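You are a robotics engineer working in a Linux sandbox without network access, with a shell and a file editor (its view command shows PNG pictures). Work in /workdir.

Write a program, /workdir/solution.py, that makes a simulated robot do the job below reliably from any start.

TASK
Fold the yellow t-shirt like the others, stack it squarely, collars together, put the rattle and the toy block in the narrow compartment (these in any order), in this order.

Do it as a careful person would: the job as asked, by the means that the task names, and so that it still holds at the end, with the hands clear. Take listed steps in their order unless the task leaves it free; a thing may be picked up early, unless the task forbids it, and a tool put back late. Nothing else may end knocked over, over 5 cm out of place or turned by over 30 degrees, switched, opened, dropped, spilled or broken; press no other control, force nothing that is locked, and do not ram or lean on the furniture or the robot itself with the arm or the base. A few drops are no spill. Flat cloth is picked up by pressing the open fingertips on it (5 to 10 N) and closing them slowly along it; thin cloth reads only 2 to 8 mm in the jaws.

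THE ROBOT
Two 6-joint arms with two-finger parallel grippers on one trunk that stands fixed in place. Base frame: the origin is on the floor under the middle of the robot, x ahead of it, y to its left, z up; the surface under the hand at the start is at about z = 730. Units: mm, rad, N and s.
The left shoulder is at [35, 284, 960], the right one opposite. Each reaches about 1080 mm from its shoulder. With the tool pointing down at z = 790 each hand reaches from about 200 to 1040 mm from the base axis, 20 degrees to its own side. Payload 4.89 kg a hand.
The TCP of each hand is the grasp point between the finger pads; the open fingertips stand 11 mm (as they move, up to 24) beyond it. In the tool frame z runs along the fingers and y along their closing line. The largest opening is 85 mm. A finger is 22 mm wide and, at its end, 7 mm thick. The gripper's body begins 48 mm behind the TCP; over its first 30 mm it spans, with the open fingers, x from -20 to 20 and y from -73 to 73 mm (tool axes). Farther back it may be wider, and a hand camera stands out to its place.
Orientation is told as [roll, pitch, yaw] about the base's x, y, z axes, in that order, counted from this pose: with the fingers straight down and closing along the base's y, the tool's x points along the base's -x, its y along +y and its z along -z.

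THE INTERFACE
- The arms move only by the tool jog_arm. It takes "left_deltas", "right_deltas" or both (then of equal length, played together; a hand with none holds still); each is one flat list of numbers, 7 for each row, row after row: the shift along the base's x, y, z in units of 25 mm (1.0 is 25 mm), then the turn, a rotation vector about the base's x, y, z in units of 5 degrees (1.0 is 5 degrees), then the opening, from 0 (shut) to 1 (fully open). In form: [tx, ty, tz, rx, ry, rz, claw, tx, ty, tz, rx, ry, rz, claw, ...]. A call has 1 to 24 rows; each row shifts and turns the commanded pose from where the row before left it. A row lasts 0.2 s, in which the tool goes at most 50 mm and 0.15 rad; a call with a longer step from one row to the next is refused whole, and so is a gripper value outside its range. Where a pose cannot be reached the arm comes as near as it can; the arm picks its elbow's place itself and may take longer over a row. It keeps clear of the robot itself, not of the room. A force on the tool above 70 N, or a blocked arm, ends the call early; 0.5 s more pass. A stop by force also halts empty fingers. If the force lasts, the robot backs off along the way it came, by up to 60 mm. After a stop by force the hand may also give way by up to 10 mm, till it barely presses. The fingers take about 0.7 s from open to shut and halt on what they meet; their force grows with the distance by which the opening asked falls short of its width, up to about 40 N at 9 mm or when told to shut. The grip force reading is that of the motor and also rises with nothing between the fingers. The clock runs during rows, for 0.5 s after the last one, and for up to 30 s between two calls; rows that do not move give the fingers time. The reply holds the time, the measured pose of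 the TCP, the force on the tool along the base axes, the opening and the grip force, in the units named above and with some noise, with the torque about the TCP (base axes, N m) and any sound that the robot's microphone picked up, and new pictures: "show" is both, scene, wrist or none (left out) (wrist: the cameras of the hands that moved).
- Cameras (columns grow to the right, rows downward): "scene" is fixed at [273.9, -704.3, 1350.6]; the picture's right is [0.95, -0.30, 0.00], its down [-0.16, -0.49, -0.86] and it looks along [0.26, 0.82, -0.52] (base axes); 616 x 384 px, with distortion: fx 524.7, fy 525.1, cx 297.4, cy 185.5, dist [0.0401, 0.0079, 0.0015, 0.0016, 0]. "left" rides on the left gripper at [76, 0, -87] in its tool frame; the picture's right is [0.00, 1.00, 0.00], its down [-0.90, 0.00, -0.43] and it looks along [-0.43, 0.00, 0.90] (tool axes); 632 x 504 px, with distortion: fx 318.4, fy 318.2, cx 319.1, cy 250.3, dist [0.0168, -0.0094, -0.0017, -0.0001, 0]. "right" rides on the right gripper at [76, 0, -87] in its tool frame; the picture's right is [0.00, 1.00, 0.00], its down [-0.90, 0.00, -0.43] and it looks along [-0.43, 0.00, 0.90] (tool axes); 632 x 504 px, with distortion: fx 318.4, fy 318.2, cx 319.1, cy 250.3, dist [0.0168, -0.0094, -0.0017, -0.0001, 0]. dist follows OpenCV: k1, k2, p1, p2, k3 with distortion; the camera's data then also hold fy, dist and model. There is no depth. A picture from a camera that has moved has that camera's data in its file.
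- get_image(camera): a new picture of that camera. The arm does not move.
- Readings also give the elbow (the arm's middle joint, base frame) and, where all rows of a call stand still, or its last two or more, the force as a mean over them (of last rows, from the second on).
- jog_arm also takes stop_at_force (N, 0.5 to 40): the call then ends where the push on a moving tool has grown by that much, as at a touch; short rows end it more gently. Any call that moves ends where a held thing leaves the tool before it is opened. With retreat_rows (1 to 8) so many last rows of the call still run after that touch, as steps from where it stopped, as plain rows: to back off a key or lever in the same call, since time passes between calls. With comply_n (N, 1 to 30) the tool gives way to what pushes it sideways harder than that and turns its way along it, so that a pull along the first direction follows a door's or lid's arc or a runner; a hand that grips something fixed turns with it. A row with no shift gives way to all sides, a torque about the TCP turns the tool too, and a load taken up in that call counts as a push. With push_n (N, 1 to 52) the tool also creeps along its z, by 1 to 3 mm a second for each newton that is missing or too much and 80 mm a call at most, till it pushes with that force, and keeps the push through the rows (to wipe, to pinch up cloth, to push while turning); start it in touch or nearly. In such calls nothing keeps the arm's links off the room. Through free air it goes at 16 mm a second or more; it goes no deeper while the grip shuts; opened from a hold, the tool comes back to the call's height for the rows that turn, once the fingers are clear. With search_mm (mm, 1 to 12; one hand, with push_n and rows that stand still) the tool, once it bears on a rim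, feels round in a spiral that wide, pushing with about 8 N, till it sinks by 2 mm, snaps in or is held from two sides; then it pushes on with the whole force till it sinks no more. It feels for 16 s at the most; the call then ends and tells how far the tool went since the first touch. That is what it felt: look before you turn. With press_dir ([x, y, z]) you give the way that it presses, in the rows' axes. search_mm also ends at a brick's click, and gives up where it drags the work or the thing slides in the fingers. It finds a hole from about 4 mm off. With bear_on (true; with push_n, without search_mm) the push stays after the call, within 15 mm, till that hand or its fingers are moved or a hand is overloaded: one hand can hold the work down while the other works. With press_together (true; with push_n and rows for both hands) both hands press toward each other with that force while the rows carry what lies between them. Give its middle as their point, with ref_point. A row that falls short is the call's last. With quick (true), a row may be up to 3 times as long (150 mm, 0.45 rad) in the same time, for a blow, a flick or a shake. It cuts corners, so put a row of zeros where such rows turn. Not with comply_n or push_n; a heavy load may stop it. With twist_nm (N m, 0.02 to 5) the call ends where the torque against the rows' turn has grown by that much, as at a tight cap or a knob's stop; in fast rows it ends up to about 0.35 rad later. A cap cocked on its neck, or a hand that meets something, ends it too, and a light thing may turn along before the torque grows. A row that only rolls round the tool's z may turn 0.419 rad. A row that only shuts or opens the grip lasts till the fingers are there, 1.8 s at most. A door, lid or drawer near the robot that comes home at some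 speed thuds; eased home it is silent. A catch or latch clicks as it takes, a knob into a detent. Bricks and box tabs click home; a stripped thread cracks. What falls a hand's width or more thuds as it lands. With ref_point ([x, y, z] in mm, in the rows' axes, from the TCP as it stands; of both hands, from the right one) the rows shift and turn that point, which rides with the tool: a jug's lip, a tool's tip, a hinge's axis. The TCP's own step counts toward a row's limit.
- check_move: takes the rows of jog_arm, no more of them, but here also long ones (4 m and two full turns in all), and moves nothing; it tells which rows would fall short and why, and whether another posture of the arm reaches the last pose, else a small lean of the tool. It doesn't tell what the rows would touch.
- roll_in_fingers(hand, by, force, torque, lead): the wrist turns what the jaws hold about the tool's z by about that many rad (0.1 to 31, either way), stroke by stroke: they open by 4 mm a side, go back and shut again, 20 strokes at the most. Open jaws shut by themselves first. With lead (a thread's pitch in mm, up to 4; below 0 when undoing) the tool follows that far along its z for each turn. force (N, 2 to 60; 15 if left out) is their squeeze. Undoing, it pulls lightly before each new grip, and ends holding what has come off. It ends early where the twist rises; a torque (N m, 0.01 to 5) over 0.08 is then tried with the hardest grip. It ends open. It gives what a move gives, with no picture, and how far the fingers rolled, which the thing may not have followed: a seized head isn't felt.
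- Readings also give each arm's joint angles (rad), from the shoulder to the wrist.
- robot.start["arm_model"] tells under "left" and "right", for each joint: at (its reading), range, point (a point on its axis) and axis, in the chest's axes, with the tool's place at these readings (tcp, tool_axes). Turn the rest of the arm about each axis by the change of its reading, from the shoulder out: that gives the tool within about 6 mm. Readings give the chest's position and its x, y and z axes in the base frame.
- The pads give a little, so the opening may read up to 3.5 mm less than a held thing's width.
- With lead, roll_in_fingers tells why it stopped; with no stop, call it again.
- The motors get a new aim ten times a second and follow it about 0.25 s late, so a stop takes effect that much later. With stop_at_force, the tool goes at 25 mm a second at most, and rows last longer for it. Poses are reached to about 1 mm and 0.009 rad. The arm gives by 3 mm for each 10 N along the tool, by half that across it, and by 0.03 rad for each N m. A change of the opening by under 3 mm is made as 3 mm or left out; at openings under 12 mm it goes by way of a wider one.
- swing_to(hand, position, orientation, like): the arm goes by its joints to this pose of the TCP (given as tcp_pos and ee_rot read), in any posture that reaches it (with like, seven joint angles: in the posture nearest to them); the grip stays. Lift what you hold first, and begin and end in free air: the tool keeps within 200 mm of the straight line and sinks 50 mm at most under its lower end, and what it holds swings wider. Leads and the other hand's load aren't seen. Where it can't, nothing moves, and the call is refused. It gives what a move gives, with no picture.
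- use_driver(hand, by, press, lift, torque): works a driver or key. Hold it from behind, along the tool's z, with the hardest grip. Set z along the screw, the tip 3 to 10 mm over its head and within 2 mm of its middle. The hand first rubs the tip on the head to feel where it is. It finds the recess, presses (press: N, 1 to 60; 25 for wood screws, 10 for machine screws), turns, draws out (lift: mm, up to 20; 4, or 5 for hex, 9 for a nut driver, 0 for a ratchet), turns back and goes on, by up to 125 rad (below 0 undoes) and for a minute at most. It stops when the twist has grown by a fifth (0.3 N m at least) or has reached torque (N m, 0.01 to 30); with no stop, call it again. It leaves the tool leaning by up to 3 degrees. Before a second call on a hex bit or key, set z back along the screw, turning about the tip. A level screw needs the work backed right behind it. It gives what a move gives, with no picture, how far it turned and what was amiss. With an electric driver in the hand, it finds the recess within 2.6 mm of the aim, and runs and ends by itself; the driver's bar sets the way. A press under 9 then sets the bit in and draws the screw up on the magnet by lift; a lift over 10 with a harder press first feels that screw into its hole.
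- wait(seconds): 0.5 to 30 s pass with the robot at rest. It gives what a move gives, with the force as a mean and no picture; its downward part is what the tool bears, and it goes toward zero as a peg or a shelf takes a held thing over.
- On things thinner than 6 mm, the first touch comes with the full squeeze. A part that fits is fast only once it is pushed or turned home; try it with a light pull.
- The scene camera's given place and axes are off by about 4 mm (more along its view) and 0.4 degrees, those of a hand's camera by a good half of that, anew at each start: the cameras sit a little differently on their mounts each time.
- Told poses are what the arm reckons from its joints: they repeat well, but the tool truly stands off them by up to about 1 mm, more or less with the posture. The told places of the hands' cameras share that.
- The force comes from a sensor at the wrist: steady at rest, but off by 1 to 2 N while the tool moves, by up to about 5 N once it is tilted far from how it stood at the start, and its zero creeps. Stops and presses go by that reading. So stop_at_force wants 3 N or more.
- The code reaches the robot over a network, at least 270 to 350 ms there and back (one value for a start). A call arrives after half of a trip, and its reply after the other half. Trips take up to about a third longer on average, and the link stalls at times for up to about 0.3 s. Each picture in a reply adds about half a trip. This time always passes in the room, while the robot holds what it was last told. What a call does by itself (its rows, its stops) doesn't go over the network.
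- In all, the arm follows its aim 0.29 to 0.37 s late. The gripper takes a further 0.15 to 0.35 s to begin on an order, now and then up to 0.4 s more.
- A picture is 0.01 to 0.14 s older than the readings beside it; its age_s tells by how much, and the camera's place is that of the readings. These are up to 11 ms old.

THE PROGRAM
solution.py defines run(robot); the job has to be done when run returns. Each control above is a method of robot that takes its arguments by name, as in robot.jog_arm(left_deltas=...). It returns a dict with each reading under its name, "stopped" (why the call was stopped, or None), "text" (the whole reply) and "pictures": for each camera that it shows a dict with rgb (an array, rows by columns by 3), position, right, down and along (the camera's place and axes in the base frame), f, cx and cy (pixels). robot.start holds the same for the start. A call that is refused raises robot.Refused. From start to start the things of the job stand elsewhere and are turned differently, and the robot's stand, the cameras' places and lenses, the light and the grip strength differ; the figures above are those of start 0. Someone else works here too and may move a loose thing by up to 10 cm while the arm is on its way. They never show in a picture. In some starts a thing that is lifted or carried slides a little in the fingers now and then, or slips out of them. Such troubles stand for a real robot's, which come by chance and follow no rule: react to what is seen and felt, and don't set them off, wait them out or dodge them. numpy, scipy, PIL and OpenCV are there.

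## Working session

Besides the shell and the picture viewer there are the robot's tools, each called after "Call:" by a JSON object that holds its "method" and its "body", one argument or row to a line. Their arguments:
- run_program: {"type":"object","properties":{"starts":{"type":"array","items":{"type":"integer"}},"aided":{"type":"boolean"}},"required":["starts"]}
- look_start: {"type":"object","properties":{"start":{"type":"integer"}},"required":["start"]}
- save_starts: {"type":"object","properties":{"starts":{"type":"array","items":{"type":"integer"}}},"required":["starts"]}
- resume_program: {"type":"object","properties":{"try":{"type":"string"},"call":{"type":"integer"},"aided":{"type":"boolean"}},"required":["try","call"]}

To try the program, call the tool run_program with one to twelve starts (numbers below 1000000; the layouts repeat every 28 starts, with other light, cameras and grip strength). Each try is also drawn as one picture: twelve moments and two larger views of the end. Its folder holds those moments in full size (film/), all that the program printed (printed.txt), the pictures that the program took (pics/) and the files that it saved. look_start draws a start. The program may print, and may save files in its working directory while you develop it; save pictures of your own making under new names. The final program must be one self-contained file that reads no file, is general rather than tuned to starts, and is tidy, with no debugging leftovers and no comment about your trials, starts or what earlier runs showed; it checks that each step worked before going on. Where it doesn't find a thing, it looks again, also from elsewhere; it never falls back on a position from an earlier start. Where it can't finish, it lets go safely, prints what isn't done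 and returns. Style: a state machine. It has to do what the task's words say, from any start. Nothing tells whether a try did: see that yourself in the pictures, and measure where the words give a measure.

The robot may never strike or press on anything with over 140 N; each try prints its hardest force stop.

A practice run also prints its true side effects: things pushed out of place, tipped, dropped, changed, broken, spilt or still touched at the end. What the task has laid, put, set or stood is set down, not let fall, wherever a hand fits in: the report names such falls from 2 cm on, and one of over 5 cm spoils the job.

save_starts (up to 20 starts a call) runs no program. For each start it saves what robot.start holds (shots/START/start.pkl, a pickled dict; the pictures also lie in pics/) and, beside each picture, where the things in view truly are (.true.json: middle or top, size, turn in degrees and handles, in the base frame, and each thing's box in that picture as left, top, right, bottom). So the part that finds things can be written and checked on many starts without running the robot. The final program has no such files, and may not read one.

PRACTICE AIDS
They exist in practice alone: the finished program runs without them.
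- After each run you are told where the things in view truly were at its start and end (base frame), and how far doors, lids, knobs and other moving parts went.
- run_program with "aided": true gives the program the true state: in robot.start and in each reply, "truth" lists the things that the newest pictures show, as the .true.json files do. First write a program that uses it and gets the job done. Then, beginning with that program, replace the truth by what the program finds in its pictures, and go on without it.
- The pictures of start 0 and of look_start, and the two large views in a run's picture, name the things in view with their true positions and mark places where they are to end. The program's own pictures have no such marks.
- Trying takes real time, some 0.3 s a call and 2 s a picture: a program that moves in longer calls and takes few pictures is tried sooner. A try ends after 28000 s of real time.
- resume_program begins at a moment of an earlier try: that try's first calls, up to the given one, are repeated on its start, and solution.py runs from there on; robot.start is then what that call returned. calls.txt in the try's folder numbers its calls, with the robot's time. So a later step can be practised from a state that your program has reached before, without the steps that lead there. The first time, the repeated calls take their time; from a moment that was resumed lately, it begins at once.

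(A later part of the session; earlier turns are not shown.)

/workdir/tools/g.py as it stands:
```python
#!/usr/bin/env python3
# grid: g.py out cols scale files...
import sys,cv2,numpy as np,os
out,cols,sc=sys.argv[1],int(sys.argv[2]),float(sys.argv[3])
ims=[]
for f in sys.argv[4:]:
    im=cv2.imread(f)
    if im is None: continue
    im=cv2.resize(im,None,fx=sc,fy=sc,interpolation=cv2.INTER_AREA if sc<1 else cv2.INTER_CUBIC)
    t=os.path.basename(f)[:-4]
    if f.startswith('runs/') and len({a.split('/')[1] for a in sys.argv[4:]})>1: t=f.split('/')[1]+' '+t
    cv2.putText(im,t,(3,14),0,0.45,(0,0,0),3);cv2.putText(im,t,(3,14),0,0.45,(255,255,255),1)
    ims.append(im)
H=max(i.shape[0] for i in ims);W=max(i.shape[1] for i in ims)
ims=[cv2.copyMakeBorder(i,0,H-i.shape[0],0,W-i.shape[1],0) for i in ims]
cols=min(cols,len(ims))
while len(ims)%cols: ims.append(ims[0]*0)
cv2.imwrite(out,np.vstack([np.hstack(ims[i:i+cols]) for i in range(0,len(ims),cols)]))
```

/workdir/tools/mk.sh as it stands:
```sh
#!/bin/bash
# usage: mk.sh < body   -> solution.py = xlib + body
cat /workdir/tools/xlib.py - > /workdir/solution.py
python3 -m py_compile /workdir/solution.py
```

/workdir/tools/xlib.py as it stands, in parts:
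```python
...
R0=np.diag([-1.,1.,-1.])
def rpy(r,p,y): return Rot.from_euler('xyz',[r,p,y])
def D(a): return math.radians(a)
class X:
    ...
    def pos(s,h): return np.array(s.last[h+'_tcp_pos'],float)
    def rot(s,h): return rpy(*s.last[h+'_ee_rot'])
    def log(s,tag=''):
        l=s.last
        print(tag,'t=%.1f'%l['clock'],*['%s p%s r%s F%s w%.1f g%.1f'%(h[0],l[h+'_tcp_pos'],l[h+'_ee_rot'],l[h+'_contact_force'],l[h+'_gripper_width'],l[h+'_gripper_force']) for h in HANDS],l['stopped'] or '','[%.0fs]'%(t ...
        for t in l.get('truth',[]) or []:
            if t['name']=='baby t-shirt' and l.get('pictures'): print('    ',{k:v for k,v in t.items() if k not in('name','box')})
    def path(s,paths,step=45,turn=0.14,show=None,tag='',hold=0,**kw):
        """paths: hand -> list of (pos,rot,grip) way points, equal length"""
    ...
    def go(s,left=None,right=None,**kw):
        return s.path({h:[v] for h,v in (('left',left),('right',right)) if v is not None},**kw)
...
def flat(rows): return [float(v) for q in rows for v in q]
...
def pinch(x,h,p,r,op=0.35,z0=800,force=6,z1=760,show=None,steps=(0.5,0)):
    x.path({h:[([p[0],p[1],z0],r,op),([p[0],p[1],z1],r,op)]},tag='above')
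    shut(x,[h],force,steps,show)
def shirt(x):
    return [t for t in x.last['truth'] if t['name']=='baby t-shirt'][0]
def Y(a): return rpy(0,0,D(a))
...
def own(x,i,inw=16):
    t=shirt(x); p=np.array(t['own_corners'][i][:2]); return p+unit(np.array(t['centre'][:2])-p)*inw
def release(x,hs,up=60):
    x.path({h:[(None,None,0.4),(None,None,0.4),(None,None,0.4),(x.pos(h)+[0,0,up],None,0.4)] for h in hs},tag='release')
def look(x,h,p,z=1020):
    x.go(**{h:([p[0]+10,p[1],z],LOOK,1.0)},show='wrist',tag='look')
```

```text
close t=48.5 l p[577.8, 310.0, 763.1] r[-0.002, 0.0, -1.573] F[0.0, -0.1, 0.5] w0.0 g31.8 r p[374.0, -47.2, 763.9] r[0.005, 0.001, 0.785] F[-0.9, -0.3, 5.7] w4.8 g38.6  [288s]
 t=52.4 l p[588.1, 289.7, 1090.4] r[-0.002, 0.0, -1.573] F[-0.3, 0.1, 0.2] w0.0 g31.0 r p[587.3, -50.7, 1087.7] r[-0.009, 0.002, 1.566] F[-0.2, 0.1, -0.3] w4.4 g38.9  [327s]
     {'centre': [600.0, -61.0, 938.0], 'corners': [[589.0, -142.0, 877.0], [675.0, -32.0, 878.0], [613.0, 14.0, 845.0], [541.0, -99.0, 931.0]], 'top_z': 1088.0, 'own_corners': [[628.0, -25.0, 767.0], [666.0, -45.0, 876.0], [558.0, -41.0, 1029.0], [605.0, -110.0, 793.0]], 'lies_open': 0.15, 'neck': [576.0, -73.0, 944.0]}
 t=56.6 l p[317.7, 290.3, 762.5] r[0.0, 0.0, -1.573] F[0.4, 0.1, 0.6] w0.0 g31.7 r p[318.0, -49.1, 762.7] r[-0.012, 0.002, 1.566] F[1.2, 0.0, 3.5] w4.4 g39.2  [363s]
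release t=59.6 l p[317.9, 290.2, 822.1] r[0.0, 0.0, -1.573] F[0.1, 0.0, 0.2] w34.0 g0.0 r p[318.1, -49.2, 821.8] r[-0.003, 0.003, 1.566] F[-0.1, 0.2, 0.1] w34.4 g0.1  [381s]
 t=63.2 l p[500.5, 480.4, 999.7] r[0.002, 0.0, 0.002] F[0.3, -0.3, 0.6] w34.0 g0.0 r p[317.9, -49.2, 821.7] r[-0.003, 0.003, 1.566] F[-0.2, 0.1, -0.1] w34.4 g0.1  [384s]
look t=66.5 l p[500.4, 480.3, 999.7] r[0.002, 0.0, 0.0] F[0.1, -0.3, 0.5] w34.0 g0.0 r p[459.3, 119.8, 1019.6] r[-0.005, 0.384, 0.002] F[0.2, -0.9, -0.2] w85.2 g0.1  [387s]
     {'centre': [443.0, -63.0, 743.0], 'corners': [[545.0, -151.0, 740.0], [601.0, -10.0, 737.0], [492.0, 67.0, 739.0], [283.0, -56.0, 737.0]], 'top_z': 781.0, 'own_corners': [[601.0, -18.0, 732.0], [500.0, 50.0, 735.0], [320.0, -47.0, 731.0], [578.0, -138.0, 736.0]], 'lies_open': 0.46, 'neck': [399.0, -81.0, 731.0]}
04:17:27

start 226: the program ran to its end; ended at 66 s after 20 calls; force stops 0; side effects: none; picture: runs/006_start226/film.png
truly, at the start (base frame, mm): baby t-shirt middle [414.0, -218.0, 753.0], its own corners (two of the hem, then the upper outer ends) [[456.0, -157.0, 765.0], [474.0, -308.0, 732.0], [320.0, -242.0, 731.0], [437.0, -139.0, 757.0]], the middle of its top edge [452.0, -147.0, 732.0], 25% lying open; rattle middle [708.0, 53.0, 748.0], turned 21.0 degrees; narrow compartment top [714.0, -190.0, 735.0], turned -97.0 degrees; toy block middle [902.0, 223.0, 750.0], turned 135.0 degrees; folded baby t-shirt middle [696.0, -351.0, 765.0], turned -96.0 degrees; folded baby t-shirt middle [693.0, -353.0, 745.0], turned -99.0 degrees; gift tray middle [700.0, -299.0, 743.0], turned -97.0 degrees; boxwood sprig middle [643.0, 640.0, 798.0], turned -90.0 degrees; pink spray rose middle [645.0, 703.0, 801.0],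 turned -90.0 degrees; napkin middle [413.0, 498.0, 748.0], its own corners [[439.0, 519.0, 731.0], [476.0, 453.0, 769.0], [411.0, 461.0, 781.0], [396.0, 587.0, 731.0]], 15% lying open; billy button flower middle [590.0, 673.0, 769.0], turned -90.0 degrees; walnut block middle [485.0, 708.0, 745.0], turned -90.0 degrees; tealight holder middle [370.0, 750.0, 741.0], turned -90.0 degrees; stem vase middle [590.0, 738.0, 770.0], turned -90.0 degrees
truly, at the end (base frame, mm): baby t-shirt middle [459.0, -31.0, 747.0], its own corners (two of the hem, then the upper outer ends) [[618.0, -33.0, 738.0], [557.0, -41.0, 752.0], [309.0, -64.0, 743.0], [570.0, -81.0, 734.0]], the middle of its top edge [385.0, -59.0, 731.0], 39% lying open; rattle middle [708.0, 53.0, 748.0], turned 21.0 degrees; narrow compartment top [714.0, -190.0, 735.0], turned -97.0 degrees; toy block middle [902.0, 223.0, 750.0], turned 135.0 degrees; napkin middle [413.0, 498.0, 748.0], its own corners [[439.0, 519.0, 731.0], [476.0, 453.0, 769.0], [411.0, 461.0, 781.0], [396.0, 587.0, 731.0]], 15% lying open; square plate middle [650.0, 490.0, 738.0], turned -90.0 degrees; leaflet middle [879.0, 590.0, 863.0], turned -90.0 degrees
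1.8] r[0.0, 0.002, -1.569] F[-0.2, -0.4, 0.0] w0.0 g31.0 r p[577.8, -70.2, 822.3] r[0.0, -0.005, 0.002] F[-0.2, 0.7, 0.4] w34.3 g0.2  [243s]
look t=42.5 l p[577.7, 310.6, 761.8] r[0.0, 0.002, -1.569] F[-0.2, -0.3, -0.4] w0.0 g30.3 r p[439.7, 39.8, 1019.9] r[0.0, 0.38, 0.002] F[0.6, -0.2, -0.2] w85.3 g0.0  [246s]
     {'centre': [400.0, -67.0, 744.0], 'corners': [[262.0, -104.0, 729.0], [583.0, -70.0, 747.0], [471.0, 34.0, 737.0], [246.0, -81.0, 720.0]], 'top_z': 775.0, 'own_corners': [[375.0, -139.0, 732.0], [579.0, -74.0, 738.0], [309.0, -106.0, 752.0], [460.0, 35.0, 738.0]], 'lies_open': 0.35, 'neck': [275.0, -68.0, 725.0]}
above t=45.4 l p[577.6, 310.6, 761.8] r[0.0, 0.002, -1.569] F[0.1, -0.3, -0.2] w0.0 g31.1 r p[323.5, -99.0, 761.7] r[-0.005, 0.003, 0.782] F[0.3, 1.7, 4.2] w30.5 g0.3  [252s]
close t=48.4 l p[577.7, 310.6, 761.8] r[0.0, 0.002, -1.569] F[-0.2, 0.0, -0.2] w0.0 g31.1 r p[323.5, -99.5, 760.7] r[0.002, 0.0, 0.787] F[-0.2, 1.0, 6.7] w3.5 g38.1  [280s]
 t=52.6 l p[587.6, 289.1, 1090.3] r[0.0, 0.002, -1.569] F[-0.3, -0.3, -0.1] w0.0 g30.7 r p[588.8, -49.5, 1088.7] r[0.0, 0.005, 1.565] F[0.5, 1.1, -0.1] w3.5 g37.5  [316s]
     {'centre': [598.0, -33.0, 918.0], 'corners': [[625.0, -101.0, 864.0], [678.0, -26.0, 833.0], [589.0, 32.0, 851.0], [536.0, -84.0, 938.0]], 'top_z': 1077.0, 'own_corners': [[641.0, -26.0, 744.0], [648.0, -27.0, 831.0], [587.0, -67.0, 1066.0], [643.0, -69.0, 791.0]], 'lies_open': 0.14, 'neck': [539.0, -86.0, 955.0]}
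 t=56.9 l p[318.4, 290.2, 762.6] r[0.0, 0.002, -1.569] F[-0.2, -0.3, 0.5] w0.0 g30.7 r p[317.9, -49.7, 762.6] r[-0.002, 0.005, 1.565] F[0.8, 0.7, 1.3] w3.5 g37.8  [345s]
release t=59.5 l p[317.9, 290.1, 822.7] r[0.002, 0.002, -1.569] F[-0.1, -0.3, -0.3] w34.0 g0.1 r p[317.5, -50.1, 822.4] r[-0.002, 0.003, 1.565] F[0.1, 1.0, 0.3] w34.3 g0.0  [360s]
 t=62.8 l p[500.6, 480.0, 999.7] r[-0.005, 0.004, 0.0] F[-0.2, -0.3, 0.2] w34.0 g0.0 r p[317.5, -50.1, 822.3] r[-0.002, 0.005, 1.565] F[0.0, 1.1, 0.5] w34.3 g0.1  [366s]
look t=66.1 l p[500.5, 480.0, 999.6] r[-0.004, 0.002, -0.002] F[-0.1, -0.1, 0.2] w34.0 g0.1 r p[460.4, 120.6, 1020.7] r[-0.003, 0.382, 0.002] F[0.3, -0.1, 0.7] w85.3 g0.1  [369s]
     {'centre': [459.0, -31.0, 747.0], 'corners': [[309.0, -64.0, 743.0], [560.0, -101.0, 739.0], [596.0, 17.0, 737.0], [348.0, 12.0, 751.0]], 'top_z': 783.0, 'own_corners': [[618.0, -33.0, 738.0], [557.0, -41.0, 752.0], [309.0, -64.0, 743.0], [570.0, -81.0, 734.0]], 'lies_open': 0.39, 'neck': [385.0, -59.0, 731.0]}
04:17:11

start 254: the program ran to its end; ended at 71 s after 20 calls; force stops 0; side effects: none; picture: runs/006_start254/film.png
truly, at the start (base frame, mm): baby t-shirt middle [414.0, -217.0, 753.0], its own corners (two of the hem, then the upper outer ends) [[456.0, -157.0, 765.0], [474.0, -307.0, 732.0], [320.0, -242.0, 731.0], [437.0, -139.0, 757.0]], the middle of its top edge [452.0, -146.0, 732.0], 25% lying open; rattle middle [708.0, 54.0, 748.0], turned 21.0 degrees; narrow compartment top [714.0, -190.0, 735.0], turned -97.0 degrees; toy block middle [902.0, 224.0, 750.0], turned 135.0 degrees; folded baby t-shirt middle [696.0, -350.0, 765.0], turned -96.0 degrees; folded baby t-shirt middle [693.0, -352.0, 745.0], turned -99.0 degrees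; gift tray middle [700.0, -299.0, 743.0], turned -97.0 degrees; square plate middle [650.0, 490.0, 738.0], turned -90.0 degrees
truly, at the end (base frame, mm): baby t-shirt middle [481.0, -15.0, 749.0], its own corners (two of the hem, then the upper outer ends) [[559.0, -111.0, 732.0], [549.0, 0.0, 763.0], [310.0, -70.0, 740.0], [565.0, 3.0, 731.0]], the middle of its top edge [444.0, -44.0, 733.0], 31% lying open; rattle middle [708.0, 54.0, 748.0], turned 21.0 degrees; narrow compartment top [714.0, -190.0, 735.0], turned -97.0 degrees; toy block middle [902.0, 224.0, 750.0], turned 135.0 degrees; napkin middle [413.0, 498.0, 748.0], its own corners [[438.0, 519.0, 731.0], [476.0, 453.0, 769.0], [411.0, 461.0, 781.0], [396.0, 587.0, 731.0]], 15% lying open; square plate middle [650.0, 490.0, 738.0], turned -90.0 degrees; leaflet middle [879.0, 590.0, 863.0], turned -90.0 degrees
-0.002, 0.0, -1.572] F[-0.2, -0.4, 0.0] w0.0 g19.1 r p[577.7, -69.8, 822.7] r[-0.003, -0.002, -0.003] F[0.7, 0.6, -0.8] w34.6 g0.0  [249s]
look t=42.3 l p[577.8, 310.5, 762.6] r[-0.002, 0.0, -1.572] F[-0.2, -0.3, -0.2] w0.0 g19.4 r p[439.6, 39.4, 1020.2] r[-0.002, 0.38, -0.004] F[2.3, -0.8, 0.3] w85.0 g0.1  [253s]
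     {'centre': [402.0, -81.0, 748.0], 'corners': [[478.0, -129.0, 746.0], [581.0, -56.0, 748.0], [338.0, 23.0, 734.0], [280.0, -97.0, 731.0]], 'top_z': 778.0, 'own_corners': [[425.0, -112.0, 731.0], [575.0, -72.0, 743.0], [311.0, -133.0, 734.0], [367.0, 16.0, 748.0]], 'lies_open': 0.32, 'neck': [351.0, -30.0, 733.0]}
above t=45.2 l p[577.7, 310.5, 762.8] r[-0.002, 0.0, -1.572] F[-0.1, -0.3, 0.2] w0.0 g19.5 r p[324.4, -124.3, 760.4] r[-0.002, 0.011, 0.789] F[0.5, -0.4, 0.9] w29.5 g0.0  [258s]
close t=52.8 l p[577.9, 310.4, 762.6] r[-0.002, 0.0, -1.572] F[0.5, -0.2, 0.2] w0.0 g19.2 r p[324.9, -124.4, 759.2] r[0.007, 0.0, 0.789] F[0.5, 1.4, 6.2] w6.5 g4.2  [322s]
 t=56.9 l p[587.6, 290.1, 1089.9] r[-0.002, 0.0, -1.572] F[0.2, -0.2, -0.8] w0.0 g19.2 r p[587.4, -50.6, 1088.9] r[-0.002, 0.007, 1.571] F[-0.1, -0.3, -1.4] w3.6 g23.8  [354s]
     {'centre': [586.0, -24.0, 877.0], 'corners': [[618.0, -108.0, 732.0], [651.0, 1.0, 802.0], [563.0, 38.0, 766.0], [545.0, -73.0, 851.0]], 'top_z': 1076.0, 'own_corners': [[620.0, -99.0, 732.0], [608.0, -9.0, 830.0], [583.0, -73.0, 1066.0], [575.0, -4.0, 731.0]], 'lies_open': 0.14, 'neck': [561.0, -65.0, 892.0]}
 t=61.1 l p[317.6, 289.7, 762.5] r[0.0, 0.0, -1.572] F[0.0, 0.0, -0.5] w0.0 g19.6 r p[317.8, -50.2, 761.7] r[-0.004, 0.007, 1.569] F[1.7, -0.4, 1.1] w3.6 g23.5  [378s]
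release t=63.7 l p[317.8, 290.0, 821.7] r[0.0, 0.0, -1.571] F[0.5, -0.1, -0.3] w33.8 g0.0 r p[317.7, -50.2, 821.7] r[-0.004, 0.005, 1.569] F[0.6, -0.1, -0.2] w34.6 g0.1  [388s]
 t=67.0 l p[500.1, 479.7, 1000.5] r[-0.005, 0.0, -0.003] F[-0.3, -0.2, -0.9] w33.8 g0.1 r p[317.8, -50.3, 821.8] r[-0.004, 0.007, 1.569] F[1.0, -0.2, -0.2] w34.6 g0.0  [392s]
look t=70.4 l p[500.1, 479.7, 1000.3] r[-0.005, 0.0, 0.0] F[-0.1, -0.4, -0.5] w33.8 g0.0 r p[459.5, 120.6, 1020.4] r[-0.005, 0.382, 0.001] F[1.9, -0.7, 0.0] w85.3 g0.1  [396s]
     {'centre': [481.0, -15.0, 749.0], 'corners': [[554.0, -119.0, 732.0], [583.0, 51.0, 742.0], [325.0, -15.0, 741.0], [310.0, -70.0, 740.0]], 'top_z': 785.0, 'own_corners': [[559.0, -111.0, 732.0], [549.0, 0.0, 763.0], [310.0, -70.0, 740.0], [565.0, 3.0, 731.0]], 'lies_open': 0.31, 'neck': [444.0, -44.0, 733.0]}
04:17:40

start 282: the program ran to its end; ended at 75 s after 20 calls; force stops 0; side effects: none; picture: runs/006_start282/film.png
truly, at the start (base frame, mm): baby t-shirt middle [414.0, -217.0, 753.0], its own corners (two of the hem, then the upper outer ends) [[456.0, -157.0, 765.0], [474.0, -307.0, 732.0], [320.0, -242.0, 731.0], [437.0, -139.0, 757.0]], the middle of its top edge [452.0, -146.0, 732.0], 25% lying open; rattle middle [708.0, 54.0, 748.0], turned 21.0 degrees; narrow compartment top [714.0, -190.0, 735.0], turned -97.0 degrees; toy block middle [902.0, 224.0, 750.0], turned 135.0 degrees; folded baby t-shirt middle [696.0, -350.0, 765.0], turned -96.0 degrees; folded baby t-shirt middle [693.0, -352.0, 745.0], turned -99.0 degrees; gift tray middle [700.0, -299.0, 743.0], turned -97.0 degrees
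truly, at the end (base frame, mm): baby t-shirt middle [454.0, -33.0, 746.0], its own corners (two of the hem, then the upper outer ends) [[606.0, -41.0, 737.0], [567.0, -26.0, 764.0], [305.0, -63.0, 744.0], [566.0, -127.0, 736.0]], the middle of its top edge [371.0, -69.0, 732.0], 43% lying open; rattle middle [708.0, 54.0, 748.0], turned 21.0 degrees; narrow compartment top [714.0, -190.0, 735.0], turned -97.0 degrees; toy block middle [902.0, 224.0, 750.0], turned 135.0 degrees; napkin middle [413.0, 498.0, 748.0], its own corners [[438.0, 519.0, 731.0], [476.0, 453.0, 769.0], [411.0, 461.0, 781.0], [396.0, 587.0, 731.0]], 15% lying open; square plate middle [650.0, 490.0, 738.0], turned -90.0 degrees; walnut block middle [485.0, 708.0, 745.0], turned -90.0 degrees; leaflet middle [879.0, 590.0, 863.0], turned -90.0 degrees
62.4] r[-0.003, 0.0, -1.567] F[0.2, 0.2, 0.0] w0.0 g30.2 r p[577.7, -69.8, 822.9] r[0.001, 0.0, 0.0] F[-0.1, 0.5, -1.0] w34.4 g0.1  [274s]
look t=46.8 l p[577.7, 309.9, 762.5] r[-0.003, 0.0, -1.567] F[-0.2, 0.2, -0.5] w0.0 g29.2 r p[439.1, 39.5, 1020.7] r[-0.007, 0.377, -0.002] F[-0.2, -0.2, -0.2] w84.8 g0.2  [278s]
     {'centre': [398.0, -60.0, 746.0], 'corners': [[388.0, -157.0, 734.0], [584.0, -63.0, 747.0], [476.0, 27.0, 738.0], [260.0, -60.0, 713.0]], 'top_z': 778.0, 'own_corners': [[397.0, -153.0, 732.0], [575.0, -74.0, 737.0], [301.0, -88.0, 751.0], [476.0, 27.0, 738.0]], 'lies_open': 0.36, 'neck': [291.0, -34.0, 732.0]}
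above t=49.7 l p[577.6, 309.8, 762.7] r[-0.002, 0.0, -1.567] F[0.0, 0.0, -0.1] w0.0 g30.1 r p[316.7, -83.6, 760.7] r[0.004, 0.01, 0.789] F[0.2, 0.9, 2.8] w30.0 g0.4  [285s]
close t=57.0 l p[577.6, 309.8, 762.5] r[-0.003, 0.0, -1.567] F[0.0, -0.2, -0.4] w0.0 g30.3 r p[317.0, -83.2, 760.3] r[0.0, 0.005, 0.786] F[1.4, -0.6, 5.9] w4.8 g8.5  [358s]
 t=61.2 l p[588.4, 289.1, 1090.7] r[-0.003, 0.0, -1.567] F[0.2, 0.0, -0.4] w0.0 g29.8 r p[588.1, -50.8, 1088.2] r[0.007, 0.003, 1.573] F[-0.3, 0.2, -0.8] w4.4 g7.2  [393s]
     {'centre': [596.0, -31.0, 914.0], 'corners': [[643.0, -90.0, 790.0], [663.0, 12.0, 834.0], [580.0, 30.0, 839.0], [525.0, -92.0, 937.0]], 'top_z': 1077.0, 'own_corners': [[618.0, -26.0, 739.0], [664.0, -5.0, 834.0], [587.0, -68.0, 1065.0], [643.0, -90.0, 790.0]], 'lies_open': 0.15, 'neck': [526.0, -79.0, 957.0]}
 t=65.4 l p[317.7, 290.5, 762.1] r[-0.002, 0.0, -1.567] F[-0.2, 0.3, 0.4] w0.0 g29.8 r p[318.2, -49.4, 762.1] r[0.005, 0.003, 1.573] F[1.0, 0.5, 0.3] w4.4 g7.5  [422s]
release t=67.8 l p[318.0, 290.6, 821.7] r[-0.002, 0.0, -1.567] F[0.2, 0.7, -0.5] w34.0 g0.2 r p[318.1, -49.7, 822.3] r[0.007, 0.003, 1.573] F[0.3, 0.6, -0.5] w34.4 g0.0  [435s]
 t=71.1 l p[500.6, 480.1, 1000.3] r[-0.002, 0.001, -0.004] F[0.0, 0.1, -0.6] w34.0 g0.1 r p[318.1, -49.7, 822.3] r[0.007, 0.003, 1.573] F[0.5, 0.9, -0.2] w34.4 g0.0  [439s]
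look t=74.5 l p[500.2, 480.1, 1000.4] r[0.0, -0.001, -0.005] F[0.0, -0.3, -0.3] w34.0 g0.0 r p[459.2, 120.1, 1020.4] r[-0.003, 0.382, 0.002] F[-0.3, -0.2, -0.4] w84.8 g0.0  [442s]
     {'centre': [454.0, -33.0, 746.0], 'corners': [[305.0, -63.0, 744.0], [575.0, -121.0, 737.0], [592.0, 24.0, 756.0], [299.0, -19.0, 737.0]], 'top_z': 773.0, 'own_corners': [[606.0, -41.0, 737.0], [567.0, -26.0, 764.0], [305.0, -63.0, 744.0], [566.0, -127.0, 736.0]], 'lies_open': 0.43, 'neck': [371.0, -69.0, 732.0]}
04:17:22

start 310: the program ran to its end; ended at 72 s after 20 calls; force stops 0; side effects: none; picture: runs/006_start310/film.png
truly, at the start (base frame, mm): baby t-shirt middle [414.0, -217.0, 753.0], its own corners (two of the hem, then the upper outer ends) [[456.0, -157.0, 765.0], [474.0, -307.0, 732.0], [320.0, -242.0, 731.0], [437.0, -139.0, 757.0]], the middle of its top edge [452.0, -146.0, 732.0], 25% lying open; rattle middle [708.0, 54.0, 748.0], turned 21.0 degrees; narrow compartment top [714.0, -190.0, 735.0], turned -97.0 degrees; toy block middle [902.0, 224.0, 750.0], turned 135.0 degrees; folded baby t-shirt middle [696.0, -350.0, 765.0], turned -96.0 degrees; folded baby t-shirt middle [693.0, -352.0, 745.0], turned -99.0 degrees; gift tray middle [700.0, -299.0, 743.0], turned -97.0 degrees; boxwood sprig middle [643.0, 641.0, 798.0], turned -90.0 degrees; napkin middle [413.0, 498.0, 748.0], its own corners [[438.0, 519.0, 731.0], [476.0, 453.0, 769.0], [411.0, 461.0, 781.0], [396.0, 587.0, 731.0]], 15% lying open; pink spray rose middle [645.0, 703.0, 801.0], turned -90.0 degrees; billy button flower middle [589.0, 673.0, 769.0], turned -90.0 degrees; walnut block middle [485.0, 708.0, 745.0], turned -90.0 degrees; tealight holder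 middle [370.0, 750.0, 741.0], turned -90.0 degrees; stem vase middle [590.0, 738.0, 770.0], turned -90.0 degrees; table number middle [645.0, 768.0, 788.0], turned -90.0 degrees; stem rack middle [615.0, 708.0, 745.0], turned -90.0 degrees
truly, at the end (base frame, mm): baby t-shirt middle [444.0, -35.0, 747.0], its own corners (two of the hem, then the upper outer ends) [[582.0, -28.0, 731.0], [578.0, -6.0, 761.0], [316.0, -59.0, 738.0], [495.0, -37.0, 731.0]], the middle of its top edge [342.0, -79.0, 736.0], 30% lying open; rattle middle [708.0, 54.0, 748.0], turned 21.0 degrees; toy block middle [902.0, 224.0, 750.0], turned 135.0 degrees; napkin middle [413.0, 498.0, 748.0], its own corners [[438.0, 519.0, 731.0], [476.0, 453.0, 769.0], [411.0, 461.0, 781.0], [396.0, 587.0, 731.0]], 15% lying open; boxwood sprig middle [643.0, 641.0, 798.0], turned -90.0 degrees; billy button flower middle [589.0, 673.0, 769.0], turned -90.0 degrees; square plate middle [650.0, 490.0, 738.0], turned -90.0 degrees; pink spray rose middle [645.0, 703.0, 801.0], turned -90.0 degrees; walnut block middle [485.0, 708.0, 745.0], turned -90.0 degrees; stem rack middle [615.0, 708.0, 745.0], turned -90.0 degrees; leaflet middle [879.0, 590.0, 863.0], turned -90.0 degrees
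1.573] F[0.2, 0.9, 0.4] w0.0 g29.8 r p[578.1, -70.2, 822.2] r[0.002, 0.0, -0.003] F[-0.4, -0.2, -0.2] w34.4 g0.0  [239s]
look t=42.4 l p[577.5, 310.8, 762.8] r[-0.004, -0.002, -1.573] F[0.5, 0.7, 0.5] w0.0 g30.0 r p[440.4, 40.6, 1020.9] r[0.0, 0.381, -0.003] F[-0.4, -2.1, 0.5] w84.8 g0.0  [242s]
     {'centre': [397.0, -71.0, 745.0], 'corners': [[302.0, -173.0, 738.0], [585.0, -81.0, 732.0], [429.0, 60.0, 738.0], [261.0, -84.0, 732.0]], 'top_z': 785.0, 'own_corners': [[412.0, -152.0, 733.0], [581.0, -73.0, 733.0], [312.0, -126.0, 738.0], [461.0, 45.0, 734.0]], 'lies_open': 0.45, 'neck': [289.0, -45.0, 732.0]}
above t=45.4 l p[577.4, 310.5, 762.9] r[-0.004, -0.002, -1.573] F[-0.2, 0.2, 0.2] w0.0 g29.4 r p[325.2, -118.3, 759.8] r[-0.005, 0.006, 0.789] F[-0.3, -0.6, 2.4] w29.6 g0.1  [248s]
close t=52.5 l p[577.4, 310.3, 763.0] r[-0.004, -0.002, -1.573] F[-0.3, 0.3, 0.6] w0.0 g29.9 r p[326.2, -118.0, 759.5] r[-0.003, 0.002, 0.787] F[-0.7, -1.5, 6.4] w6.0 g5.1  [304s]
 t=56.8 l p[588.4, 290.5, 1089.7] r[-0.004, -0.002, -1.573] F[-0.1, 0.3, 0.1] w0.0 g29.5 r p[587.1, -49.7, 1089.4] r[0.0, 0.004, 1.571] F[-0.4, 0.0, -0.4] w3.6 g36.7  [337s]
     {'centre': [591.0, -35.0, 927.0], 'corners': [[558.0, -115.0, 971.0], [594.0, -112.0, 1062.0], [618.0, 25.0, 787.0], [548.0, 19.0, 832.0]], 'top_z': 1083.0, 'own_corners': [[606.0, -18.0, 751.0], [637.0, 3.0, 812.0], [586.0, -62.0, 1061.0], [550.0, -46.0, 806.0]], 'lies_open': 0.12, 'neck': [555.0, -93.0, 1012.0]}
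 t=61.1 l p[318.2, 290.2, 761.7] r[-0.004, -0.002, -1.573] F[-0.2, 1.5, -0.2] w0.0 g29.9 r p[318.9, -49.5, 763.5] r[-0.005, 0.003, 1.573] F[1.4, -0.6, 4.7] w3.6 g36.4  [370s]
release t=64.7 l p[317.8, 290.1, 821.5] r[-0.002, -0.002, -1.573] F[-0.1, 1.0, 0.5] w34.0 g0.1 r p[317.8, -49.6, 821.3] r[0.0, 0.0, 1.569] F[-0.5, -0.2, -0.3] w33.5 g0.0  [388s]
 t=68.2 l p[500.5, 479.7, 1000.3] r[-0.009, 0.005, 0.0] F[-1.0, 0.8, 0.3] w34.0 g0.1 r p[318.1, -49.6, 821.4] r[0.0, 0.002, 1.569] F[-0.7, -0.2, -0.1] w33.5 g0.0  [391s]
look t=71.6 l p[500.3, 479.9, 1000.6] r[-0.007, 0.003, -0.002] F[-1.0, 0.6, 0.2] w34.0 g0.1 r p[459.7, 119.3, 1021.1] r[0.002, 0.382, 0.003] F[-0.3, -2.3, -0.4] w85.2 g0.2  [395s]
     {'centre': [444.0, -35.0, 747.0], 'corners': [[295.0, -92.0, 752.0], [600.0, -52.0, 734.0], [577.0, 2.0, 765.0], [324.0, -28.0, 748.0]], 'top_z': 782.0, 'own_corners': [[582.0, -28.0, 731.0], [578.0, -6.0, 761.0], [316.0, -59.0, 738.0], [495.0, -37.0, 731.0]], 'lies_open': 0.3, 'neck': [342.0, -79.0, 736.0]}
04:17:37
```

```bash
cd /workdir; sed -n 3,12p runs/006_start2/printed.txt | cut -c1-330; ls runs/006_start2/pics | grep png | tr '\n' ' '; F=""; for s in 2 30 58 86 114 142 170 198; do F="$F $(ls runs/006_start$s/pics/*left.png | sed -n 2p)"; done; tools/top.py tmp/a.png 733 270 620 -100 380 0.85 $F
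```

```text
above t=4.8 l p[499.5, 479.8, 999.8] r[-0.001, 0.0, 0.0] F[-0.1, -0.6, -0.1] w85.3 g0.1 r p[474.0, -302.0, 760.6] r[0.0, 0.0, -0.836] F[0.5, 0.1, 0.3] w29.9 g0.1  [5s]
close t=12.5 l p[499.4, 479.9, 999.9] r[-0.001, 0.0, 0.0] F[0.0, -0.2, 0.0] w85.3 g0.0 r p[474.3, -301.6, 756.5] r[0.0, -0.002, -0.836] F[1.0, 0.9, 5.3] w2.3 g33.6  [53s]
 t=19.2 l p[499.6, 479.8, 999.7] r[-0.001, 0.0, 0.0] F[-0.1, -0.5, 0.2] w85.3 g0.1 r p[431.7, 260.3, 1196.6] r[0.003, 0.003, -0.836] F[0.3, -0.3, -0.3] w2.3 g33.7  [97s]
 t=20.4 l p[499.6, 479.7, 999.6] r[-0.001, 0.0, 0.0] F[0.1, -0.8, 0.1] w85.3 g0.0 r p[430.8, 266.9, 1191.6] r[0.01, 0.0, -0.836] F[0.0, 0.0, -0.4] w2.3 g33.5  [103s]
look t=21.8 l p[484.4, 411.9, 1005.3] r[0.0, 0.098, 0.0] F[-0.3, 0.2, 0.5] w85.3 g0.1 r p[430.6, 266.5, 1191.3] r[0.01, 0.0, -0.836] F[0.2, -0.1, -0.7] w2.3 g33.6  [115s]
     {'centre': [424.0, 283.0, 950.0], 'corners': [[366.0, 241.0, 813.0], [497.0, 267.0, 916.0], [485.0, 333.0, 840.0], [342.0, 267.0, 809.0]], 'top_z': 1177.0, 'own_corners': [[411.0, 230.0, 940.0], [433.0, 263.0, 1162.0], [400.0, 320.0, 913.0], [465.0, 322.0, 774.0]], 'lies_open': 0.14, 'neck': [372.0, 287.0, 834.0]}
above t=25.8 l p[453.1, 311.0, 760.2] r[0.002, 0.002, -1.573] F[0.0, 0.2, 0.4] w29.9 g0.2 r p[430.8, 266.8, 1191.6] r[0.012, 0.0, -0.836] F[0.4, 0.0, -0.8] w2.3 g33.4  [152s]
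close t=28.5 l p[453.1, 311.1, 753.5] r[0.002, 0.002, -1.571] F[-0.2, -0.3, 1.1] w0.0 g25.7 r p[430.7, 266.7, 1191.5] r[0.012, 0.0, -0.836] F[0.4, 0.0, -0.7] w2.3 g33.4  [169s]
 t=33.9 l p[327.4, 310.3, 1059.6] r[0.002, 0.002, -1.571] F[-0.1, -0.3, 0.1] w0.0 g25.5 r p[327.5, -69.7, 1060.7] r[-0.002, 0.0, -0.002] F[0.0, 0.2, -1.1] w2.3 g34.0  [210s]
     {'centre': [315.0, -63.0, 829.0], 'corners': [[333.0, -130.0, 804.0], [391.0, -77.0, 800.0], [358.0, 29.0, 740.0], [222.0, -64.0, 787.0]], 'top_z': 1047.0, 'own_corners': [[331.0, -126.0, 812.0], [332.0, -71.0, 1031.0], [270.0, -96.0, 785.0], [380.0, 4.0, 740.0]], 'lies_open': 0.17, 'neck': [322.0, -58.0, 732.0]}
000_left.png 000_right.png 000_scene.png 009_left.png 013_left.png 013_right.png 013_scene.png 017_right.png 021_left.png 021_right.png 021_scene.png 026_right.png 
```

View /workdir/tmp/a.png

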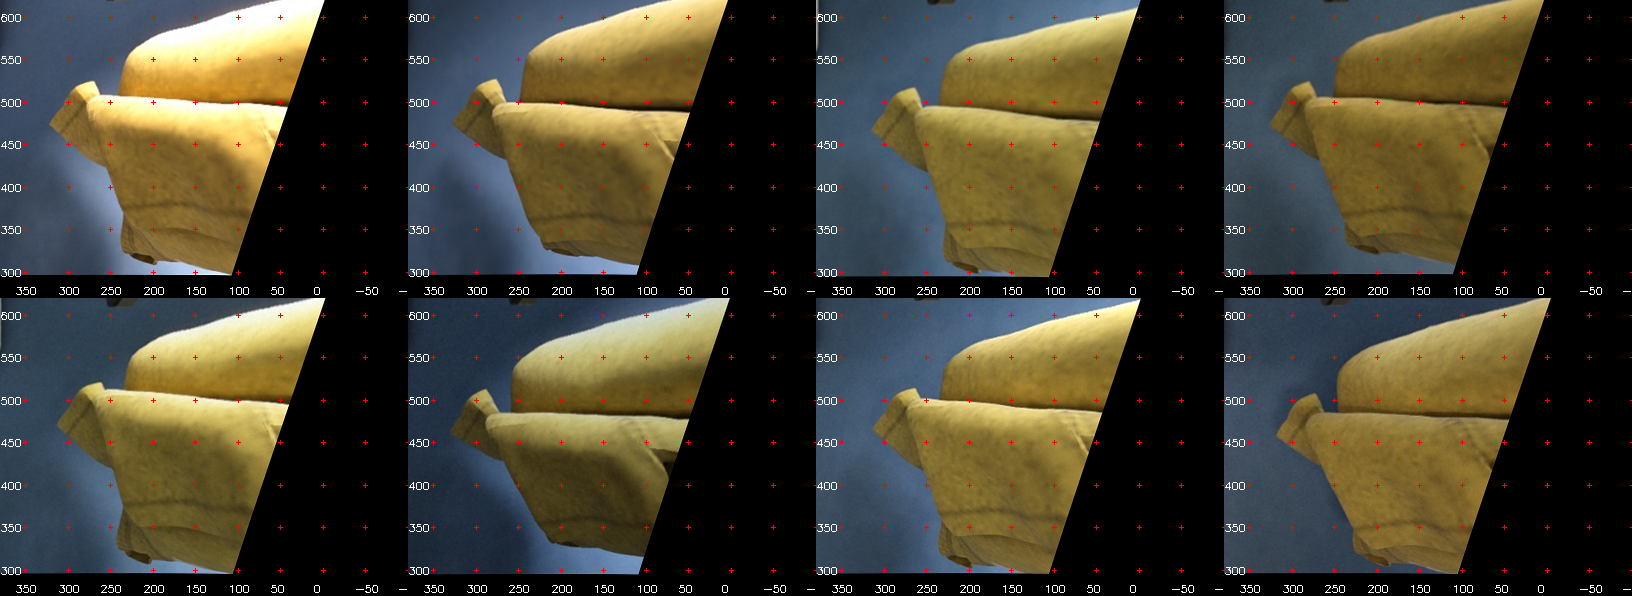

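```bash
cd /workdir; python3 - <<'E'
s=open('tools/xlib.py').read()
s=s.replace("def rpy(","_LOG=[]\ndef print(*a,**k):\n    with open('log.txt','a') as f: f.write(' '.join(str(v) for v in a)+'\\n')\ndef rpy(",1)
s=s.replace("l['stopped'] or '',","l['stopped'] or '',[(k,v) for k,v in l.items() if ' hand ' in k or 'short' in k],")
open('tools/xlib.py','w').write(s)
E
tools/mk.sh <<'E'
def run(robot):
    x=X(robot)
    def chk(L,R,tag):
        a={}
        for h,(p,r) in (('left',L),('right',R)):
            n=24
            dp=(np.array(p)-x.pos(h))/n/25; dr=(r*x.rot(h).inv()).as_rotvec()/n/D(5)
            a[h+'_deltas']=flat([list(dp)+list(dr)+[0.3]]*n)
        r=robot.check_move(**a)
        print(tag,{k:v for k,v in r.items() if k!='pictures'})
    x.go(left=([500,200,900],Y(0)),right=([500,-200,900],Y(0)))
    chk(([500,0,900],Y(0)),([500,0,900],Y(0)),'meet')
    chk(([500,200,900],Y(0)),([1200,-200,900],Y(0)),'far')
    out=[]
    def real(L,R,L2,R2,tag):
        x.go(left=L,right=R,tag='to '+tag)
        x.go(left=L2,right=R2,tag=tag,step=12)
        print(x.last['text'][:0],x.last['left_joint angles'],x.last['right_joint angles'])
        x.go(left=L,right=R,tag='back')
    real(([500,120,900],Y(0),0.3),([500,-120,900],Y(0),0.3),([500,10,900],Y(0)),([500,-10,900],Y(0)),'yaw0')
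    print(x.last['text'])
    real(([500,120,900],Y(-90)),([500,-120,900],Y(90)),([500,10,900],Y(-90)),([500,-10,900],Y(90)),'yaw90')
    real(([650,150,900],Y(0)),([400,-100,900],Y(0)),([650,0,900],Y(0)),([400,200,900],Y(0)),'cross')
    real(([500,200,900],Y(0)),([500,-150,1150],Y(0)),([500,200,900],Y(0)),([500,180,1150],Y(0)),'high')
    x.go(left=([500,450,1000],Y(0)),right=([500,-150,900],Y(0)))
    x.go(right=([250,-300,900],Y(0)))
    x.go(right=([120,-100,800],Y(0)),step=12,tag='near')
    print(x.last['text'])
E
```

```text
(no output)
```

Call:
{"method": "run_program", "body": {
  "starts": [1]
}}

```text
start 1: the program ran to its end; ended at 51 s after 20 calls; force stops 0; side effects: none; picture: runs/007_start1/film.png
truly, at the start (base frame, mm): baby t-shirt middle [628.0, -180.0, 753.0], its own corners (two of the hem, then the upper outer ends) [[680.0, -128.0, 765.0], [672.0, -279.0, 732.0], [531.0, -189.0, 731.0], [664.0, -107.0, 757.0]], the middle of its top edge [678.0, -117.0, 732.0], 25% lying open; rattle middle [1045.0, 66.0, 748.0], turned -5.0 degrees; narrow compartment top [864.0, 0.0, 735.0], turned -89.0 degrees; toy block middle [849.0, 222.0, 750.0], turned 108.0 degrees; napkin middle [613.0, 548.0, 748.0], its own corners [[639.0, 569.0, 731.0], [676.0, 503.0, 769.0], [611.0, 511.0, 781.0], [596.0, 637.0, 731.0]], 15% lying open; tealight holder middle [570.0, 800.0, 741.0], turned -90.0 degrees; folded baby t-shirt middle [869.0, -162.0, 765.0], turned -88.0 degrees; folded baby t-shirt middle [865.0, -159.0, 745.0], turned -91.0 degrees; gift tray middle [865.0, -110.0, 743.0], turned -89.0 degrees; walnut block middle [685.0, 758.0, 745.0], turned -90.0 degrees
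truly, at the end (base frame, mm): baby t-shirt middle [628.0, -180.0, 753.0], its own corners (two of the hem, then the upper outer ends) [[680.0, -128.0, 765.0], [672.0, -279.0, 732.0], [531.0, -189.0, 731.0], [664.0, -107.0, 757.0]], the middle of its top edge [678.0, -117.0, 732.0], 25% lying open; rattle middle [1045.0, 66.0, 748.0], turned -5.0 degrees; narrow compartment top [864.0, 0.0, 735.0], turned -89.0 degrees; toy block middle [849.0, 222.0, 750.0], turned 108.0 degrees; napkin middle [613.0, 548.0, 748.0], its own corners [[639.0, 569.0, 731.0], [676.0, 503.0, 769.0], [611.0, 511.0, 781.0], [596.0, 637.0, 731.0]], 15% lying open; walnut block middle [685.0, 758.0, 745.0], turned -90.0 degrees; tealight holder middle [570.0, 800.0, 741.0], turned -90.0 degrees; square plate middle [850.0, 540.0, 738.0], turned -90.0 degrees
```

```bash
cd /workdir; grep -v '^[a-z_ ]*: ' runs/007_start1/log.txt | sed 's/F\[[^]]*\]//g; s/ w[0-9.]* g[0-9.]*//g' | cut -c1-700; tools/g.py tmp/a.png 3 0.8 runs/007_start1/film/0[3-8]*.png
```

```text
 t=3.2 l p[499.9, 199.4, 899.9] r[0.004, 0.0, -0.002]  r p[500.5, -200.4, 900.4] r[0.0, 0.0, -0.002]   [] [2s]
meet {'stopped': None, 'text': 'every row is in reach', 'every row is in reach': ''}
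far {'stopped': None, 'text': 'right hand would fall short: row 16, 17, 18, 19, 20, 21, 22, 23, 24 (row 16: joint 3 at its end (1 is at the shoulder); short by 26.0 mm and 0.0 rad; no clear posture reaches the last pose from here)', 'right hand would fall short': 'row 16, 17, 18, 19, 20, 21, 22, 23, 24 (row 16: joint 3 at its end (1 is at the shoulder); short by 26.0 mm and 0.0 rad; no clear posture reaches the last pose from here)'}
to yaw0 t=6.0 l p[499.8, 120.4, 900.2] r[-0.002, 0.0, 0.0]  r p[499.8, -119.5, 900.0] r[-0.002, 0.0, -0.002]   [] [3s]
yaw0 t=8.5 l p[502.6, 59.8, 899.0] r[-0.082, 0.0, -0.009]  r p[502.5, -60.2, 898.0] r[0.079, -0.002, 0.005]  stopped in row 8 (left hand): the arm was blocked (hand on the other arm); the commanded pose is now the measured one [] [5s]
 [0.414, 0.297, 0.0, 1.901, 2.229, 1.496, 0.405] [0.415, 0.297, 0.0, 1.902, 2.232, 1.499, 0.41]
back t=10.0 l p[499.5, 120.9, 900.2] r[0.016, -0.002, 0.002]  r p[499.5, -120.2, 900.8] r[-0.015, 0.0, -0.002]   [] [6s]
left joints allow a turn about the tool's z of: [3.316, -2.618]
right joints allow a turn about the tool's z of: [2.618, -3.316]
to yaw90 t=13.4 l p[499.5, 119.5, 899.9] r[0.004, 0.002, -1.574]  r p[499.8, -120.2, 899.6] r[-0.003, -0.002, 1.574]   [] [8s]
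yaw90 t=15.9 l p[500.4, 52.8, 898.9] r[-0.006, -0.005, -1.571]  r p[500.8, -53.2, 899.3] r[-0.002, -0.007, 1.573]  stopped in row 8 (left hand): the arm was blocked (hand on the other arm); the commanded pose is now the measured one [] [9s]
 [0.457, 0.321, 0.0, 1.85, 2.169, 1.564, -1.115] [0.456, 0.319, 0.0, 1.857, 2.18, 1.566, -1.115]
back t=17.3 l p[499.7, 119.9, 900.3] r[0.003, 0.005, -1.572]  r p[498.9, -120.7, 900.1] r[0.002, 0.011, 1.573]   [] [10s]
to cross t=20.7 l p[649.9, 150.6, 900.8] r[0.003, 0.003, 0.005]  r p[400.8, -99.8, 900.0] r[-0.007, -0.002, -0.002]   [] [12s]
cross t=27.8 l p[649.8, 2.3, 900.6] r[-0.003, 0.0, 0.002]  r p[401.2, 195.1, 900.2] r[0.005, -0.002, 0.0]   [] [16s]
 [0.429, 0.634, 0.0, 1.358, 1.993, 1.569, 0.431] [0.873, 0.59, 0.0, 1.433, 2.028, 1.569, 0.873]
back t=30.2 l p[649.6, 149.8, 900.1] r[-0.007, -0.002, -0.007]  r p[399.3, -100.3, 900.1] r[0.007, 0.002, 0.0]   [] [17s]
to high t=32.6 l p[500.1, 200.2, 900.1] r[0.0, -0.003, 0.003]  r p[499.7, -149.8, 1149.7] r[-0.004, 0.003, 0.0]   [] [19s]
high t=39.4 l p[500.1, 200.0, 900.0] r[0.002, 0.0, 0.003]  r p[500.2, 106.5, 1149.5] r[-0.003, -0.005, 0.0]   [('right hand out of reach, approached as far as the arm can', 'row 1 (row 1: the arm would meet the other arm; short by 12.0 mm and 0.0 rad)')] [23s]
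 [0.188, 0.147, 0.0, 2.077, 2.225, 1.573, 0.192] [0.681, 0.449, 0.0, 1.0, 1.449, 1.576, 0.681]
back t=41.6 l p[499.9, 199.7, 899.7] r[0.003, 0.011, -0.005]  r p[499.4, -150.1, 1150.3] r[0.005, 0.002, 0.0]   [] [24s]
 t=44.1 l p[499.6, 450.1, 1000.5] r[-0.002, -0.003, 0.0]  r p[500.7, -149.9, 900.2] r[-0.005, -0.002, 0.0]   [] [26s]
 t=46.5 l p[499.3, 449.9, 1000.1] r[-0.003, -0.004, 0.003]  r p[249.6, -299.8, 899.8] r[-0.002, -0.007, 0.0]   [] [28s]
near t=50.9 l p[499.4, 450.0, 1000.1] r[-0.003, -0.005, 0.003]  r p[151.8, -148.5, 825.2] r[0.001, 0.002, -0.002]   [('right hand out of reach, approached as far as the arm can', "row 17 (row 17: the arm would meet the robot's body; short by 4.0 mm and 0.0 rad)")] [30s]
right hand out of reach, approached as far as the arm can: row 17 (row 17: the arm would meet the robot's body; short by 4.0 mm and 0.0 rad)
right joints allow a turn about the tool's z of: [2.269, -3.665]
```

```bash
cd /workdir; tools/mk.sh <<'E'
def run(robot):
    x=X(robot)
    F=288; yc=60
    b=np.array(shirt(x)['own_corners'][1][:2])
    x.go(left=([380,620,1050],Y(0)))
    pinch(x,'right',b+[0,5],Y(-48),z0=830)
    assert x.last['right_gripper_width']>0.5
    x.path({'right':[([440,-150,1200],),([430,yc+150,1200],)]},hold=2)
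    x.path({'right':[([430,yc+150,1150],),([430,yc+60,1050],),([430,yc-90,900],),([430,yc-220,780],),([430,yc-250,770],)]},step=35)
    look(x,'left',[430,yc+50])
    s2=own(x,3)
    pinch(x,'left',s2,Y(-90),z0=830)
    assert x.last['left_gripper_width']>0.5
    x.path({'left':[([s2[0],s2[1]-30,850],),([F+40,yc+190,1060],)],'right':[([430,yc-240,850],),([F+40,yc-190,1060],Y(0))]},hold=4,show='both')
    x.path({'left':[([F+40,yc+190,1010],),([F+250,yc+190,790],),([F+290,yc+190,762],)],'right':[([F+40,yc-190,1010],),([F+250,yc-190,790],),([F+290,yc-190,762],)]},step=35)
    release(x,['right'])
    look(x,'right',[430,yc-30])
    s1=own(x,2)
    pinch(x,'right',s1,Y(45),z0=830)
    l=x.pos('left')
    x.path({'left':[(l+[0,-20,100],),([F+300,yc+165,1090],)],'right':[([s1[0],s1[1],850],),([F+300,yc-165,1090],Y(90))]},hold=4,show='both')
    x.path({'left':[([F+300,yc+165,1040],),([F+60,yc+165,790],),([F+30,yc+165,762],)],'right':[([F+300,yc-165,1040],),([F+60,yc-165,790],),([F+30,yc-165,762],)]},step=35)
    release(x,['left','right'])
    x.go(left=([380,620,1050],Y(0)))
    look(x,'right',[450,yc])
E
```

```text
(no output)
```

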